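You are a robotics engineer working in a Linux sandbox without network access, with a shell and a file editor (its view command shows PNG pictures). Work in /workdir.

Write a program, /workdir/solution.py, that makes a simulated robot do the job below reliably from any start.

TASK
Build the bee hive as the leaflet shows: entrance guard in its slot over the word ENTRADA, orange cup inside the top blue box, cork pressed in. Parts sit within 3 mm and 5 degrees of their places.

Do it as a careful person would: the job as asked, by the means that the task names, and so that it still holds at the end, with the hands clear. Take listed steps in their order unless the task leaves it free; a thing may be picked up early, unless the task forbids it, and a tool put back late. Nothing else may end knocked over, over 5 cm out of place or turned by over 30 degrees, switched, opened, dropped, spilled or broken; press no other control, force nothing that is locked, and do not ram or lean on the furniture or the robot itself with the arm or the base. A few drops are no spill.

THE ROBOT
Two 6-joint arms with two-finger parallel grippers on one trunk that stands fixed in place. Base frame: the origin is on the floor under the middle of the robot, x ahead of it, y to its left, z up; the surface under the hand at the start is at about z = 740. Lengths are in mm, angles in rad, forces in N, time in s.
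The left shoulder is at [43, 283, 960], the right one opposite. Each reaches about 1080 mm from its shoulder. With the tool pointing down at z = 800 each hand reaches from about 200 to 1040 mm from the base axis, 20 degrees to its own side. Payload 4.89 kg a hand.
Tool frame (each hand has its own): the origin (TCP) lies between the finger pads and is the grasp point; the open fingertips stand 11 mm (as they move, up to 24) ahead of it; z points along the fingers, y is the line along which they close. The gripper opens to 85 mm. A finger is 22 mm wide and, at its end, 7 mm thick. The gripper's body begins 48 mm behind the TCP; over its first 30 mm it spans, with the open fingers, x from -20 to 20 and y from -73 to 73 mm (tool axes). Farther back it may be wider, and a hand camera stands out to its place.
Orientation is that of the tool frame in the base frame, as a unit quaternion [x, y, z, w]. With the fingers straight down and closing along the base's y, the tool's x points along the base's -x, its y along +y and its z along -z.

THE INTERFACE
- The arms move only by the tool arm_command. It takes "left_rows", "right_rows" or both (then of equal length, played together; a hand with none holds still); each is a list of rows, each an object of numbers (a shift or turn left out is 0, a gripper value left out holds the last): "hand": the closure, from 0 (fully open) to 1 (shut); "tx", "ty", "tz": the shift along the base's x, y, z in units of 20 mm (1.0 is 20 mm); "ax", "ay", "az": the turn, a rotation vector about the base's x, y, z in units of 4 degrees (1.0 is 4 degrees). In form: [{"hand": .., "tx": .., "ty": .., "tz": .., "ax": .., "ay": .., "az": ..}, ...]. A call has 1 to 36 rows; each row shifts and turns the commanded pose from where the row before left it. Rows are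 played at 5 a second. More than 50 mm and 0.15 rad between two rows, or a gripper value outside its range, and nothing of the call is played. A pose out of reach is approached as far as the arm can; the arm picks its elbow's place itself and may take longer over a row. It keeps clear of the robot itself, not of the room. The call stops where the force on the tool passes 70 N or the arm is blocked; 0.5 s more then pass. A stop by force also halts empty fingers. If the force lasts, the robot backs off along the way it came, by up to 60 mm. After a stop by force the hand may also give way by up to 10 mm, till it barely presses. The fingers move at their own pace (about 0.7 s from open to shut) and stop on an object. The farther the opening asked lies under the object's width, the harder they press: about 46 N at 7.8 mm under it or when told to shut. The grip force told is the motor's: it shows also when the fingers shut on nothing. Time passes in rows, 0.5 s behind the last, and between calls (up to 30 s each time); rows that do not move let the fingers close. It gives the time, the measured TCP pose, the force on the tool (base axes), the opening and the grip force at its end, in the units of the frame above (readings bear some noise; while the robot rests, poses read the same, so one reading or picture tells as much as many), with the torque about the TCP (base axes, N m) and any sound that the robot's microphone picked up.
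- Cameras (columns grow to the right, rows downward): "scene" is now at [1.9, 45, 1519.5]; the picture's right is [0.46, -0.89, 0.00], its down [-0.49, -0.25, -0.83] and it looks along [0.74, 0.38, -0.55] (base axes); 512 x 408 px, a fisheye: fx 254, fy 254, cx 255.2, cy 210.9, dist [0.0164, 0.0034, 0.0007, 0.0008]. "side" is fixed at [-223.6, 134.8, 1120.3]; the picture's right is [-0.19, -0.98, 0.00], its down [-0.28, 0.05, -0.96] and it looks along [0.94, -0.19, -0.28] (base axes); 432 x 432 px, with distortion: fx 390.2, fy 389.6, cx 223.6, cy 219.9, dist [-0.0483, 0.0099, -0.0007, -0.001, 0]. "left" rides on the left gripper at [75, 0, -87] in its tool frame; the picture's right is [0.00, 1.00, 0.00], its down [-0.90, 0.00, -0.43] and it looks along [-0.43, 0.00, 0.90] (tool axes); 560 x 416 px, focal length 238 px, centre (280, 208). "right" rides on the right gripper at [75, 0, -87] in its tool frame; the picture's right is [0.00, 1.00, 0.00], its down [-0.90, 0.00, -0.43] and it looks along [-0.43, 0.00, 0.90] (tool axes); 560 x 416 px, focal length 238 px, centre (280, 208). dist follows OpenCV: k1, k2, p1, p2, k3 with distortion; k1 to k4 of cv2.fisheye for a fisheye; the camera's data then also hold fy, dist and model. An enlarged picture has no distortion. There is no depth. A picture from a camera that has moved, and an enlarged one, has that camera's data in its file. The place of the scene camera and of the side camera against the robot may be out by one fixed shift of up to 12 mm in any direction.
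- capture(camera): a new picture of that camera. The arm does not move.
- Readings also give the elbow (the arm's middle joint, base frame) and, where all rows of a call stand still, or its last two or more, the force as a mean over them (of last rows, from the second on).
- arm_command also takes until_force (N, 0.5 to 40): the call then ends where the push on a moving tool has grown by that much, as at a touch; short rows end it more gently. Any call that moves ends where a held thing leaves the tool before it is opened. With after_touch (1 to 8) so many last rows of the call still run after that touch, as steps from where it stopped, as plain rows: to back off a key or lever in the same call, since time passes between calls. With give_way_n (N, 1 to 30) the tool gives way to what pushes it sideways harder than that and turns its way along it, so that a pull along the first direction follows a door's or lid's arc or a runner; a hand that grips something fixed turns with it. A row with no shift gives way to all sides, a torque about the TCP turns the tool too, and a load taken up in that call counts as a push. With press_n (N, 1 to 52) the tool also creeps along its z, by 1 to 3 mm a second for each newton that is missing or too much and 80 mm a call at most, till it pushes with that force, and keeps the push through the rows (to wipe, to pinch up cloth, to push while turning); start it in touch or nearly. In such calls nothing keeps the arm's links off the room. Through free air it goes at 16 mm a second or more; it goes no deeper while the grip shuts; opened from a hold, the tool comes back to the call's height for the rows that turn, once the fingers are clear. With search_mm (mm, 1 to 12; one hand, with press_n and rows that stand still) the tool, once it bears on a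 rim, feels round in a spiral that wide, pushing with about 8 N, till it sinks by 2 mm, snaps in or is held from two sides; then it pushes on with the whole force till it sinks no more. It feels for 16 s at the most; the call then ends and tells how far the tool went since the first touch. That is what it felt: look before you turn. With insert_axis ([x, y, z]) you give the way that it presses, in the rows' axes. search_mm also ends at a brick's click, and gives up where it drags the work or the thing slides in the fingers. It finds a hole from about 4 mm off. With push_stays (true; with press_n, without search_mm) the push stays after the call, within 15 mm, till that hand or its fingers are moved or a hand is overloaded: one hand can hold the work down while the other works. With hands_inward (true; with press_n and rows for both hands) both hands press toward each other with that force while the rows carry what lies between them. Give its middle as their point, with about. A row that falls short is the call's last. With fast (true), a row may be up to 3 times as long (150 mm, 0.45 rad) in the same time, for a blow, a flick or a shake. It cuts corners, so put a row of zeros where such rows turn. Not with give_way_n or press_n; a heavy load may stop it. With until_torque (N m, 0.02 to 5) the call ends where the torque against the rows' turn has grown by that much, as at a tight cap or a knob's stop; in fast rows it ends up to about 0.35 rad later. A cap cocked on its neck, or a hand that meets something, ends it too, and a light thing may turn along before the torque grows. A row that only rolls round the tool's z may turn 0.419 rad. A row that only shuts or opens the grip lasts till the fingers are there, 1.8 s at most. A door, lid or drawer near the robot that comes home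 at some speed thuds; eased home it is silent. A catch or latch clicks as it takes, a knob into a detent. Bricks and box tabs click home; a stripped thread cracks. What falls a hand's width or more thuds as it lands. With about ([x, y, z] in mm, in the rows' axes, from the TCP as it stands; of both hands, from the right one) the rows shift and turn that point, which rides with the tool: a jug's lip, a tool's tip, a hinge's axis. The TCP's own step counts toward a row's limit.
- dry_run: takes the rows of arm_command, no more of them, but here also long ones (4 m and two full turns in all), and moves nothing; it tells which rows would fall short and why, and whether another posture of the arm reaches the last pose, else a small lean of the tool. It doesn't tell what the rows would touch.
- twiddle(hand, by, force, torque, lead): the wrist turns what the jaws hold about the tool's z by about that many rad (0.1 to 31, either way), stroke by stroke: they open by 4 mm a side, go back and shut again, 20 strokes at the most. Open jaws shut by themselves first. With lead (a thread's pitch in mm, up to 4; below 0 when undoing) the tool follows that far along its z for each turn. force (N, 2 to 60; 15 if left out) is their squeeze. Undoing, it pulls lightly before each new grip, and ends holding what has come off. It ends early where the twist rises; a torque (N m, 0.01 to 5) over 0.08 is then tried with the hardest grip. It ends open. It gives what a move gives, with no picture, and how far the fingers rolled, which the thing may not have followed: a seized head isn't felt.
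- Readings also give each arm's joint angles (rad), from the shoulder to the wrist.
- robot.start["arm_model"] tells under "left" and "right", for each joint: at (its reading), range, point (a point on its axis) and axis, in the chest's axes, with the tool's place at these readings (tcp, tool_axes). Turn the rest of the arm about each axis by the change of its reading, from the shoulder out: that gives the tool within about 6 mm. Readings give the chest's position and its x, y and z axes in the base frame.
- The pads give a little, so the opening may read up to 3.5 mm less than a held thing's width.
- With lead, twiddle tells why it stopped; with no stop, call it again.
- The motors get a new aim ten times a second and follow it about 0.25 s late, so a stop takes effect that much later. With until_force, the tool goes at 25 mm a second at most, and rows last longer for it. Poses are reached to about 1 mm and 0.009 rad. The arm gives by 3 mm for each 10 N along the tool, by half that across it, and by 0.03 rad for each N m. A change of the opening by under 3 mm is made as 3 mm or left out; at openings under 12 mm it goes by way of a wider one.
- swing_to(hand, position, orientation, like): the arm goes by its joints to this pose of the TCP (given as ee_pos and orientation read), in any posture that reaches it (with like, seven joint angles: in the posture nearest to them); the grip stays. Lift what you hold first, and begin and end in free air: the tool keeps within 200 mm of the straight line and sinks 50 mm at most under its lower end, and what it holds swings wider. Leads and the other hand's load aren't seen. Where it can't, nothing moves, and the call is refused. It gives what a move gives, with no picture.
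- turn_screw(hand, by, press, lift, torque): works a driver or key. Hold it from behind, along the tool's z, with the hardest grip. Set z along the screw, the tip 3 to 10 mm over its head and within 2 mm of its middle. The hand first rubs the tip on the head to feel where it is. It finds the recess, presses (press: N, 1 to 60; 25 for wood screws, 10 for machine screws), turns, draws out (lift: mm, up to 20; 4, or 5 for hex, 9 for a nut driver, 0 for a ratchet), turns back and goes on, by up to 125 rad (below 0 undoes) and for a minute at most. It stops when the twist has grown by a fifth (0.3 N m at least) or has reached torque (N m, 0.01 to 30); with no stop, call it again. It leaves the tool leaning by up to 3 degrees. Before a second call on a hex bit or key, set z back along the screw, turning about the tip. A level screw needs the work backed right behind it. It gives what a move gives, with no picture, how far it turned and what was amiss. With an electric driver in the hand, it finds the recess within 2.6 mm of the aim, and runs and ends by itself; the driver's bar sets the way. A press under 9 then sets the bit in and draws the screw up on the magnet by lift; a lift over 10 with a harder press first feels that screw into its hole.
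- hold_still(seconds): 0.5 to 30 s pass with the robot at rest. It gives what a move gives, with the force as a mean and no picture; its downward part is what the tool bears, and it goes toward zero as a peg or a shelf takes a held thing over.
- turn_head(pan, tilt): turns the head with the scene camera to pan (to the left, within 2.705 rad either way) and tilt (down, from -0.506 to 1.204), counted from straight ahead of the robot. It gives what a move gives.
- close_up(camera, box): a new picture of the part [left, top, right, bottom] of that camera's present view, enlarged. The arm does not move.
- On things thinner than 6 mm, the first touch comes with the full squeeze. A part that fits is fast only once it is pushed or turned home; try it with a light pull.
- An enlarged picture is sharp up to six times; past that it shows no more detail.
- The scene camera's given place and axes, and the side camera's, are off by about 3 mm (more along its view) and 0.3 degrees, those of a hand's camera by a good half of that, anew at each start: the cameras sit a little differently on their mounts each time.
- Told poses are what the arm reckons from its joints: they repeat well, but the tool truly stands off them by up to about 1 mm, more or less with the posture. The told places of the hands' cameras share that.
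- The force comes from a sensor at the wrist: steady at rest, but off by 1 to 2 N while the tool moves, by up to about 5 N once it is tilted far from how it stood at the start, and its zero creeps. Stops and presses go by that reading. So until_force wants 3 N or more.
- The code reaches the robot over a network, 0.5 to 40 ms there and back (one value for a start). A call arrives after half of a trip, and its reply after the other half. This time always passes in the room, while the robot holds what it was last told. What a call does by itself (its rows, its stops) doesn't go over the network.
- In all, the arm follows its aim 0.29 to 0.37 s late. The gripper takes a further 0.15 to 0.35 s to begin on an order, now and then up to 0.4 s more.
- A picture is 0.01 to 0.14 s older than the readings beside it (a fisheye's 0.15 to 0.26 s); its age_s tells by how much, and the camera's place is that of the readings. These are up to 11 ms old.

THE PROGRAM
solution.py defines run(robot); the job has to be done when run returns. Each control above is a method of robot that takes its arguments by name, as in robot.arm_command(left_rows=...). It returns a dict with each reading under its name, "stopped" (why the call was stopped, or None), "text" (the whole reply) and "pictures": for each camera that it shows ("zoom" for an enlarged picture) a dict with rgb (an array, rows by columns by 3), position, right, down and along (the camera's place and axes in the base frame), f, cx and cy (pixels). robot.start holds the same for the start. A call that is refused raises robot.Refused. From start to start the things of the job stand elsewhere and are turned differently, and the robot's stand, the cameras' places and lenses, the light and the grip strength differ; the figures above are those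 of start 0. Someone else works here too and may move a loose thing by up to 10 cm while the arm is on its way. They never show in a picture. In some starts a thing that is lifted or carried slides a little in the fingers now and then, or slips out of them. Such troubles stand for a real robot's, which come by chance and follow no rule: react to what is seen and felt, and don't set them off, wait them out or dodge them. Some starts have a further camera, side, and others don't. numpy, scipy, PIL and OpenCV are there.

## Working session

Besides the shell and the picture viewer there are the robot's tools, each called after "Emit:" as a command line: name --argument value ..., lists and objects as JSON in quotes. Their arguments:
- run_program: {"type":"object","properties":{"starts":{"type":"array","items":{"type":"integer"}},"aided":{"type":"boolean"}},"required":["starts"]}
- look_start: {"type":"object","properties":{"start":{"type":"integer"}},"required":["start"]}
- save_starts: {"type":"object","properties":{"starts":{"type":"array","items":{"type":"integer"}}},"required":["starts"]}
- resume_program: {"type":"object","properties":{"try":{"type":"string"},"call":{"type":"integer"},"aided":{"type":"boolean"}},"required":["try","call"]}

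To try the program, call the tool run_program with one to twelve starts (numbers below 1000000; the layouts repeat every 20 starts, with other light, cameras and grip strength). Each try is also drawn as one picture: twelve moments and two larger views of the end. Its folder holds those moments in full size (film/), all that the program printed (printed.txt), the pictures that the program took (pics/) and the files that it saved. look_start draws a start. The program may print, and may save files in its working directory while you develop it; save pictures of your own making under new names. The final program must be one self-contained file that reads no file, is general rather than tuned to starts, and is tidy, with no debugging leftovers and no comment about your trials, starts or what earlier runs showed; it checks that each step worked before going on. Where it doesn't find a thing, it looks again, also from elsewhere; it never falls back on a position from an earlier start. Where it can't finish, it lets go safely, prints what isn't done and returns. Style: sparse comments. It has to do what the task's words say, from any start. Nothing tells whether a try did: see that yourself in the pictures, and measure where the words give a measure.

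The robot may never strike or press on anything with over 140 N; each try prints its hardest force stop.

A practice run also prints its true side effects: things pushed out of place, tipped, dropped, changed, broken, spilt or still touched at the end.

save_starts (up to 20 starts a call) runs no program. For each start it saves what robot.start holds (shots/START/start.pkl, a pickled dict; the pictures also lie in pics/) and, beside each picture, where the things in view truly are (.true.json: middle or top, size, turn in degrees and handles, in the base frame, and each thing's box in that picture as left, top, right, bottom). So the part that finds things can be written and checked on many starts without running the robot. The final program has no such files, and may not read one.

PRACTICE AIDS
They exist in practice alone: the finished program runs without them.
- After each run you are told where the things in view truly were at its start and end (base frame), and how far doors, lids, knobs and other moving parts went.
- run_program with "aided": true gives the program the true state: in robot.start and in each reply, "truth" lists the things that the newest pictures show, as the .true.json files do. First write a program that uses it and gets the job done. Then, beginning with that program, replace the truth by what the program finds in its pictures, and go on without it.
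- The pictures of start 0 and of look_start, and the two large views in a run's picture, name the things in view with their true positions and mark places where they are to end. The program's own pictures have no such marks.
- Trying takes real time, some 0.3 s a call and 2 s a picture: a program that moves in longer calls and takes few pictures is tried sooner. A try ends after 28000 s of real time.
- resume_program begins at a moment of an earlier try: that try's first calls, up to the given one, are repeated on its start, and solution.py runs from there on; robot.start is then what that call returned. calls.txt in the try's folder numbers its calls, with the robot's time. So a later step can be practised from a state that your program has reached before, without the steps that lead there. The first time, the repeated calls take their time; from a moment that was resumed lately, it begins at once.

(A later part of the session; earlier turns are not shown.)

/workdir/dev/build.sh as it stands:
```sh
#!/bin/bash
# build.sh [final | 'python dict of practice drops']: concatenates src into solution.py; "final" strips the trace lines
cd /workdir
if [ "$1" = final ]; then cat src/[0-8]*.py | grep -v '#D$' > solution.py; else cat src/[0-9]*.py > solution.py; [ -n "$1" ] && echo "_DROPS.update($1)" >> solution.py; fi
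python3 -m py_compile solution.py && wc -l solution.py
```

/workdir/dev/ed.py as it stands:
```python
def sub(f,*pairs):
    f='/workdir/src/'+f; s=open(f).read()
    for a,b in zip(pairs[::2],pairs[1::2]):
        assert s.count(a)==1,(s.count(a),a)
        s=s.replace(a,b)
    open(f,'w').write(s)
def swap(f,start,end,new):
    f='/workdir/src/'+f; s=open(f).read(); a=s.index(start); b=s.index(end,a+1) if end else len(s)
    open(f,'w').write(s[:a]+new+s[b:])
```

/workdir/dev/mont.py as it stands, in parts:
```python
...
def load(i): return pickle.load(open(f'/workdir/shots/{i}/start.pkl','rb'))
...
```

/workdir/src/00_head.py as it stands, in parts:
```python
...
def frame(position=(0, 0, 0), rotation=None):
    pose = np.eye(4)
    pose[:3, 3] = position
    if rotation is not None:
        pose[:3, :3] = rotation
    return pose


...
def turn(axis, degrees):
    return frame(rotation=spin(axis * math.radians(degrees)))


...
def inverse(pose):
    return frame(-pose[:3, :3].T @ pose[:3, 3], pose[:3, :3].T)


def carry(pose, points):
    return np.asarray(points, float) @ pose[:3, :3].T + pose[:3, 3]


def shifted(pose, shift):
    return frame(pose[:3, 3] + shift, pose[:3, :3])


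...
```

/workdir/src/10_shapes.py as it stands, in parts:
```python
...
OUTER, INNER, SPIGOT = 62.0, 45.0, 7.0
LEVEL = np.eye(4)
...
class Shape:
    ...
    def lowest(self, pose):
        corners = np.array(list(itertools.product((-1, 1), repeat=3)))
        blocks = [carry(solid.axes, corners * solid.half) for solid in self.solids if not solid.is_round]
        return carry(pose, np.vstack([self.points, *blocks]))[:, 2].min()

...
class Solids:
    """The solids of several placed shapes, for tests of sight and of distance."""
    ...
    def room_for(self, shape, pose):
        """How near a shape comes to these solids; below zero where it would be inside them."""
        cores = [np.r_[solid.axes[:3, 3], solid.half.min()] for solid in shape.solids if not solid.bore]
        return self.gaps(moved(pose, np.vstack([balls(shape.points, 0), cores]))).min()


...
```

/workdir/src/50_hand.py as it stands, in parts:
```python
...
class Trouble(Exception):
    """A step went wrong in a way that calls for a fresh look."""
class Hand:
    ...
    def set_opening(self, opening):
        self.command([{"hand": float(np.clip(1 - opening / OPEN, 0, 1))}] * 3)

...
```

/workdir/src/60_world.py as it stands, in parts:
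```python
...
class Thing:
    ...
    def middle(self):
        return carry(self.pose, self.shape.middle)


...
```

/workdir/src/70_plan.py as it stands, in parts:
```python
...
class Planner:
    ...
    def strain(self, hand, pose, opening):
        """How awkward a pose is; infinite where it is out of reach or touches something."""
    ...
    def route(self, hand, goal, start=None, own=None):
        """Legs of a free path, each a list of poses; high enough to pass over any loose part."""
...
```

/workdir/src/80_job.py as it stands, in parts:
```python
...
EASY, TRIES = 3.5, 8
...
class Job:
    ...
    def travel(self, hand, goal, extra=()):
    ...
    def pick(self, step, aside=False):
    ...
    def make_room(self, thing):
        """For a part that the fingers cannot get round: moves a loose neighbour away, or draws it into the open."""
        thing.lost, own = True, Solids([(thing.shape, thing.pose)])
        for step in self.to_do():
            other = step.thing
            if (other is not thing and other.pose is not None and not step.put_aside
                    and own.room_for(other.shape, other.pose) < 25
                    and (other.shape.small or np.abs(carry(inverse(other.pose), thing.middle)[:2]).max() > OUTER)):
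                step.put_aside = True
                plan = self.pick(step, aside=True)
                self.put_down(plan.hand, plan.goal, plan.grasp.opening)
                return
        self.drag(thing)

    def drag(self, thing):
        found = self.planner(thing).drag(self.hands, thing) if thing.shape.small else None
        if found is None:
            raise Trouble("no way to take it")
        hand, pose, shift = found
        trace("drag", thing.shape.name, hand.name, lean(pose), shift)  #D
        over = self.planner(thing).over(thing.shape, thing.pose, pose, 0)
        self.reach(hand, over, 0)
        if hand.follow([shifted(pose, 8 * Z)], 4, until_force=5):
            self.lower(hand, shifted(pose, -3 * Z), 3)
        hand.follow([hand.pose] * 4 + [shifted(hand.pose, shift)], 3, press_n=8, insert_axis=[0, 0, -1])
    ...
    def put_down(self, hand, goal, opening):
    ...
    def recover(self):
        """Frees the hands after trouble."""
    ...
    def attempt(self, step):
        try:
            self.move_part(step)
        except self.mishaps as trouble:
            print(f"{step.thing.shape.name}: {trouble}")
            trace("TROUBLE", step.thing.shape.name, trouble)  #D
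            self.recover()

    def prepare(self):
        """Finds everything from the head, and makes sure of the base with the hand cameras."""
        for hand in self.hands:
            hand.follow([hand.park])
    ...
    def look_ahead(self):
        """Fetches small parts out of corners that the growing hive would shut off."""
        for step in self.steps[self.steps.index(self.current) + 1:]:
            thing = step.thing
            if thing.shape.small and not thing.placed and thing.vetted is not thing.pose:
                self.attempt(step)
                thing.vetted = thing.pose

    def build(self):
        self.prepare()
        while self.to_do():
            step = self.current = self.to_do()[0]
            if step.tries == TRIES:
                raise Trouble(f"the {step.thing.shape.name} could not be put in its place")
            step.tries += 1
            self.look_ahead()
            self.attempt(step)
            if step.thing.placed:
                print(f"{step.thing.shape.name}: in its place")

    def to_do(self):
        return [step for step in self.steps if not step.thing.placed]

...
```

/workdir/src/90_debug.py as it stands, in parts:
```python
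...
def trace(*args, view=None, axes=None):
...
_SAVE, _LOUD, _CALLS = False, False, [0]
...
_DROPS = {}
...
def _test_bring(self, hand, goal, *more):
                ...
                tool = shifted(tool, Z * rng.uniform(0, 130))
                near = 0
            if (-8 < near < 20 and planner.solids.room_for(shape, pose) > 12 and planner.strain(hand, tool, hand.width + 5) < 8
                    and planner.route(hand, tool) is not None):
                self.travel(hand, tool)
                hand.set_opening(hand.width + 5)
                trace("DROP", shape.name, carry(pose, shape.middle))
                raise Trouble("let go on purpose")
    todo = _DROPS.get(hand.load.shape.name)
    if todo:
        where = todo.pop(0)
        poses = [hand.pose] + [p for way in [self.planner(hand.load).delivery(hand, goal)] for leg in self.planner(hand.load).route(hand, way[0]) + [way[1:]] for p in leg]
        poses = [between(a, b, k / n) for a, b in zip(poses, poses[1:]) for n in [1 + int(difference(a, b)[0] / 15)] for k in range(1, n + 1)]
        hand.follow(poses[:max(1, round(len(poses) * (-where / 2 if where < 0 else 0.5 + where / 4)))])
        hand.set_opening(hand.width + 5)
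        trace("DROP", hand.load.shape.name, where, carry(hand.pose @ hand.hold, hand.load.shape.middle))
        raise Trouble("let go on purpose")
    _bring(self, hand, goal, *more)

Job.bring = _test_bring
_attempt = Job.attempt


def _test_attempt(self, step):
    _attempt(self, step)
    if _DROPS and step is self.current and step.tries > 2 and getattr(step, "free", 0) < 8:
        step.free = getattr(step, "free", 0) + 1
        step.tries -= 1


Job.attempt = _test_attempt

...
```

```bash
cd /workdir && cat > /tmp/e5.py <<'EOF'
exec(open('dev/ed.py').read())
sub('80_job.py', '''        thing.lost, own = True, Solids([(thing.shape, thing.pose)])
        for step in self.to_do():
            other = step.thing
            if (other is not thing and other.pose is not None and not step.put_aside
                    and own.room_for(other.shape, other.pose) < 25
                    and (other.shape.small or np.abs(carry(inverse(other.pose), thing.middle)[:2]).max() > OUTER)):
                step.put_aside = True
                plan = self.pick(step, aside=True)
                self.put_down(plan.hand, plan.goal, plan.grasp.opening)
                return
        self.drag(thing)
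''', '''        thing.lost, own = True, Solids([(thing.shape, thing.pose)])

        def inside(box):
            return not box.shape.small and np.abs(carry(inverse(box.pose), thing.middle)[:2]).max() < OUTER

        for step in [step for step in self.steps if step.thing.placed][-1:]:
            if not step.put_aside and inside(step.thing) and thing.middle[2] < step.thing.pose[2, 3] + 14:
                self.set_aside(step)
                thing.vetted = LEVEL
                raise Trouble(f"it lay under the {step.thing.shape.name}")
        for step in self.to_do():
            other = step.thing
            if (other is not thing and other.pose is not None and not step.put_aside
                    and own.room_for(other.shape, other.pose) < 25 and not inside(other)):
                return self.set_aside(step)
        self.drag(thing)

    def set_aside(self, step):
        step.put_aside = True
        plan = self.pick(step, aside=True)
        self.put_down(plan.hand, plan.goal, plan.grasp.opening)
''', '''"""For a part that the fingers cannot get round: moves a loose neighbour away, or draws it into the open."""''',
'''"""For a part that the fingers cannot get round: moves a neighbour away, or draws it into the open."""''',
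'''            self.recover()

    def prepare''', '''            self.recover()
            return False
        return True

    def prepare''',
'''        """Fetches small parts out of corners that the growing hive would shut off."""
        for step in self.steps[self.steps.index(self.current) + 1:]:
            thing = step.thing
            if thing.shape.small and not thing.placed and thing.vetted is not thing.pose:
                self.attempt(step)
                thing.vetted = thing.pose
''', '''        """Fetches small parts out of places that the growing hive would shut off."""
        for step in self.steps[self.steps.index(self.current) + 1:]:
            thing = step.thing
            while thing.shape.small and not thing.placed and thing.vetted is not thing.pose:
                if self.attempt(step) or step.tries >= TRIES // 2:
                    thing.vetted = thing.pose
                else:
                    step.tries += 1
''',
'''            self.look_ahead()
            self.attempt(step)
''', '''            self.look_ahead()
            if step is self.to_do()[0]:
                self.attempt(step)
''')
sub('90_debug.py', '''    todo = _DROPS.get(hand.load.shape.name)
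''', '''    _drop_inside(self, hand, "inside")
    todo = _DROPS.get(hand.load.shape.name)
''', '''Job.bring = _test_bring
''', '''def _drop_inside(self, hand, key):
    shape = hand.load.shape
    if shape.name in _DROPS.get(key, []):
        _DROPS[key].remove(shape.name)
        rng = np.random.default_rng(int(self.robot.start["pictures"]["left"]["rgb"].sum()) + _CALLS[0])
        top = max(carry(t.pose, t.shape.points)[:, 2].max() for t in self.world.things if t.placed or t is self.base)
        planner = self.planner(hand.load)
        for _ in range(300):
            pose = frame(self.base.pose[:3, 3]) @ turn(Z, rng.uniform(-60, 60)) @ frame(rotation=(hand.pose @ hand.hold)[:3, :3])
            pose = shifted(pose, self.base.pose[:3, 3] + (*rng.uniform(-18, 18, 2), 0) - carry(pose, shape.middle))
            pose = shifted(pose, Z * (max(top + 12, self.world.level + 68) + rng.uniform(0, 25) - shape.lowest(pose)))
            tool = pose @ inverse(hand.hold)
            if planner.strain(hand, tool, hand.width + 5) < 8 and planner.route(hand, tool) is not None:
                self.travel(hand, tool)
                hand.set_opening(hand.width + 5)
                trace("DROP", shape.name, carry(pose, shape.middle))
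                raise Trouble("let go on purpose")


_put_down = Job.put_down
Job.put_down = lambda self, hand, *more: (_drop_inside(self, hand, "staged"), _put_down(self, hand, *more))[1]
Job.bring = _test_bring
''', '''    _attempt(self, step)
    if _DROPS and''', '''    ok = _attempt(self, step)
    if _DROPS and''', '''        step.tries -= 1

''', '''        step.tries -= 1
    return ok

''')
EOF
python3 /tmp/e5.py; grep -n "def build" -A16 src/80_job.py;  dev/build.sh '{"staged":["guard","cup","cork"], "inside":["guard"]}'
```

```text
755:    def build(self):
756-        self.prepare()
757-        while self.to_do():
758-            step = self.current = self.to_do()[0]
759-            if step.tries == TRIES:
760-                raise Trouble(f"the {step.thing.shape.name} could not be put in its place")
761-            step.tries += 1
762-            self.look_ahead()
763-            if step is self.to_do()[0]:
764-                self.attempt(step)
765-            if step.thing.placed:
766-                print(f"{step.thing.shape.name}: in its place")
767-
768-    def to_do(self):
769-        return [step for step in self.steps if not step.thing.placed]
770-
771-    def withdraw(self):
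2562 solution.py
```

```bash
cd /workdir && sed -i 's/if step.tries == TRIES:/if step.tries >= TRIES:/' src/80_job.py && dev/build.sh '{"staged":["guard","cup","cork"], "inside":["guard"]}'
```

```text
2562 solution.py
```

Emit:
run_program --starts '[1031,1033,1034,1035,1036,1030]' --aided true

```text
start 1031: the program ran to its end; ended at 658 s after 329 calls; force stops 0; side effects: none; picture: runs/039_start1031/film.png
truly, at the start (base frame, mm): entrance guard middle [841.0, 47.0, 753.0], turned -6.0 degrees; brood box middle [843.0, 162.0, 766.0], turned 5.0 degrees; upper brood box middle [820.0, -124.0, 766.0], turned -146.0 degrees; honey super middle [644.0, 202.0, 761.0], turned -92.0 degrees; honey super middle [618.0, -123.0, 761.0], turned -132.0 degrees; feeder cup middle [632.0, 381.0, 753.0], turned -35.0 degrees; hive lid middle [667.0, -310.0, 760.0], turned -87.0 degrees; vent cork middle [583.0, 67.0, 754.0], turned -97.0 degrees; parts block middle [785.0, 305.0, 748.0], turned -90.0 degrees
truly, at the end (base frame, mm): entrance guard middle [663.0, 10.0, 799.0], turned -90.0 degrees; brood box middle [732.0, 10.0, 791.0], turned -90.0 degrees; upper brood box middle [735.0, 10.0, 836.0], turned -90.0 degrees; honey super middle [735.0, 10.0, 876.0], turned -90.0 degrees; honey super middle [736.0, 10.0, 911.0], turned -90.0 degrees; feeder cup middle [736.0, 10.0, 908.0], turned -96.0 degrees; hive lid middle [736.0, 11.0, 945.0], turned -90.0 degrees; vent cork middle [736.0, 11.0, 951.0], turned 176.0 degrees
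guard: let go on purpose
yellow box: in its place
guard: in its place
green box: in its place
blue box: in its place
blue box: stopped on the way
blue box: in its place
cup: in its place
lid: in its place
cork: in its place

start 1033: the program ran to its end; ended at 680 s after 329 calls; force stops 0; side effects: none; picture: runs/039_start1033/film.png
truly, at the start (base frame, mm): entrance guard middle [746.0, 337.0, 753.0], turned 105.0 degrees; brood box middle [797.0, 130.0, 766.0], turned -85.0 degrees; upper brood box middle [825.0, -202.0, 766.0], turned -91.0 degrees; honey super middle [644.0, 111.0, 761.0], turned -95.0 degrees; honey super middle [634.0, -172.0, 761.0], turned 151.0 degrees; feeder cup middle [869.0, -60.0, 753.0], turned -20.0 degrees; hive lid middle [754.0, -410.0, 760.0], turned 66.0 degrees; vent cork middle [691.0, 253.0, 754.0], turned -77.0 degrees; parts block middle [785.0, 255.0, 748.0], turned -90.0 degrees
truly, at the end (base frame, mm): entrance guard middle [662.0, -41.0, 799.0], turned -90.0 degrees; brood box middle [731.0, -40.0, 791.0], turned -90.0 degrees; upper brood box middle [735.0, -40.0, 836.0], turned -90.0 degrees; honey super middle [735.0, -40.0, 876.0], turned -91.0 degrees; honey super middle [735.0, -41.0, 911.0], turned 89.0 degrees; feeder cup middle [736.0, -40.0, 908.0], turned -111.0 degrees; hive lid middle [736.0, -40.0, 945.0], turned 89.0 degrees; vent cork middle [736.0, -40.0, 951.0], turned -109.0 degrees
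yellow box: in its place
guard: let go on purpose
guard: let go on purpose
guard: in its place
green box: in its place
blue box: stopped on the way
blue box: in its place
blue box: in its place
cup: in its place
lid: in its place
cork: in its place

start 1034: the program ran to its end; ended at 747 s after 358 calls; force stops 0; side effects: none; picture: runs/039_start1034/film.png
truly, at the start (base frame, mm): entrance guard middle [910.0, -23.0, 753.0], turned -100.0 degrees; brood box middle [844.0, 110.0, 766.0], turned -151.0 degrees; upper brood box middle [889.0, -206.0, 766.0], turned -93.0 degrees; honey super middle [677.0, 172.0, 761.0], turned -90.0 degrees; honey super middle [675.0, -227.0, 761.0], turned -92.0 degrees; feeder cup middle [708.0, 346.0, 753.0], turned 114.0 degrees; hive lid middle [797.0, -427.0, 760.0], turned -134.0 degrees; vent cork middle [944.0, 275.0, 754.0], turned -60.0 degrees; parts block middle [835.0, 255.0, 748.0], turned -90.0 degrees
truly, at the end (base frame, mm): entrance guard middle [712.0, -40.0, 799.0], turned -90.0 degrees; brood box middle [781.0, -40.0, 791.0], turned -90.0 degrees; upper brood box middle [785.0, -39.0, 836.0], turned -90.0 degrees; honey super middle [784.0, -39.0, 876.0], turned -91.0 degrees; honey super middle [784.0, -38.0, 911.0], turned -91.0 degrees; feeder cup middle [784.0, -39.0, 908.0], turned 67.0 degrees; hive lid middle [783.0, -38.0, 945.0], turned -91.0 degrees; vent cork middle [783.0, -38.0, 951.0], turned -90.0 degrees
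guard: let go on purpose
yellow box: stopped on the way
yellow box: in its place
guard: let go on purpose
guard: stopped on the way
guard: in its place
green box: in its place
blue box: in its place
blue box: in its place
cup: in its place
lid: in its place
cork: in its place

start 1035: the program ran to its end; ended at 855 s after 400 calls; force stops 0; side effects: none; picture: runs/039_start1035/film.png
truly, at the start (base frame, mm): entrance guard middle [544.0, 267.0, 753.0], turned -115.0 degrees; brood box middle [808.0, 200.0, 766.0], turned -18.0 degrees; upper brood box middle [802.0, -122.0, 766.0], turned -82.0 degrees; honey super middle [648.0, 225.0, 761.0], turned -90.0 degrees; honey super middle [624.0, -225.0, 761.0], turned 141.0 degrees; feeder cup middle [575.0, -27.0, 753.0], turned 96.0 degrees; hive lid middle [831.0, -304.0, 760.0], turned 17.0 degrees; vent cork middle [778.0, 426.0, 754.0], turned -128.0 degrees; feeder bottle middle [780.0, -545.0, 822.0], turned 180.0 degrees; parts block middle [785.0, 355.0, 748.0], turned -90.0 degrees
truly, at the end (base frame, mm): entrance guard middle [662.0, 61.0, 799.0], turned -90.0 degrees; brood box middle [731.0, 60.0, 791.0], turned -90.0 degrees; upper brood box middle [736.0, 59.0, 836.0], turned -90.0 degrees; honey super middle [735.0, 60.0, 876.0], turned -90.0 degrees; honey super middle [735.0, 60.0, 911.0], turned 90.0 degrees; feeder cup middle [735.0, 60.0, 908.0], turned 81.0 degrees; hive lid middle [736.0, 60.0, 945.0], turned 90.0 degrees; vent cork middle [736.0, 60.0, 951.0], turned -158.0 degrees
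yellow box: in its place
guard: let go on purpose
guard: let go on purpose
guard: it lay under the yellow box
yellow box: in its place
guard: in its place
green box: in its place
blue box: in its place
blue box: in its place
cup: in its place
lid: in its place
cork: in its place

start 1036: the program ran to its end; ended at 688 s after 337 calls; force stops 0; side effects: none; picture: runs/039_start1036/film.png
truly, at the start (base frame, mm): entrance guard middle [943.0, 161.0, 753.0], turned 72.0 degrees; brood box middle [814.0, 59.0, 766.0], turned -76.0 degrees; upper brood box middle [804.0, -265.0, 766.0], turned -91.0 degrees; honey super middle [628.0, 82.0, 761.0], turned -132.0 degrees; honey super middle [653.0, -264.0, 761.0], turned -101.0 degrees; feeder cup middle [808.0, 285.0, 753.0], turned -73.0 degrees; hive lid middle [924.0, -434.0, 760.0], turned 91.0 degrees; vent cork middle [558.0, -49.0, 754.0], turned 124.0 degrees; parts block middle [785.0, 205.0, 748.0], turned -90.0 degrees
truly, at the end (base frame, mm): entrance guard middle [662.0, -90.0, 799.0], turned -90.0 degrees; brood box middle [731.0, -90.0, 791.0], turned -90.0 degrees; upper brood box middle [736.0, -90.0, 836.0], turned -90.0 degrees; honey super middle [736.0, -90.0, 911.0], turned -90.0 degrees; honey super middle [736.0, -90.0, 876.0], turned -90.0 degrees; feeder cup middle [736.0, -90.0, 908.0], turned -88.0 degrees; hive lid middle [736.0, -91.0, 945.0], turned 90.0 degrees; vent cork middle [736.0, -91.0, 951.0], turned 125.0 degrees
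guard: let go on purpose
yellow box: in its place
guard: let go on purpose
guard: in its place
green box: in its place
blue box: in its place
blue box: in its place
cup: in its place
lid: in its place
cork: in its place

start 1030: the program ran to its end; ended at 741 s after 373 calls; force stops 0; side effects: none; picture: runs/039_start1030/film.png
truly, at the start (base frame, mm): entrance guard middle [858.0, -38.0, 753.0], turned 93.0 degrees; brood box middle [832.0, 129.0, 766.0], turned -94.0 degrees; upper brood box middle [777.0, -202.0, 766.0], turned -74.0 degrees; honey super middle [632.0, 171.0, 761.0], turned -68.0 degrees; honey super middle [598.0, -209.0, 761.0], turned 95.0 degrees; feeder cup middle [749.0, 347.0, 753.0], turned -96.0 degrees; hive lid middle [719.0, -386.0, 760.0], turned -47.0 degrees; vent cork middle [577.0, 299.0, 754.0], turned -114.0 degrees; parts block middle [785.0, 255.0, 748.0], turned -90.0 degrees; feeder bottle middle [780.0, -645.0, 822.0], turned -180.0 degrees
truly, at the end (base frame, mm): entrance guard middle [662.0, -39.0, 799.0], turned -90.0 degrees; brood box middle [731.0, -39.0, 791.0], turned -90.0 degrees; upper brood box middle [735.0, -40.0, 836.0], turned -90.0 degrees; honey super middle [736.0, -40.0, 911.0], turned -91.0 degrees; honey super middle [735.0, -40.0, 876.0], turned 89.0 degrees; feeder cup middle [735.0, -40.0, 908.0], turned -142.0 degrees; hive lid middle [736.0, -40.0, 945.0], turned -91.0 degrees; vent cork middle [736.0, -40.0, 951.0], turned -146.0 degrees
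guard: let go on purpose
yellow box: in its place
guard: let go on purpose
guard: in its place
green box: it has slid too far in the fingers
green box: stopped on the way
green box: in its place
blue box: stopped on the way
blue box: in its place
blue box: in its place
cup: in its place
lid: in its place
cork: in its place
```

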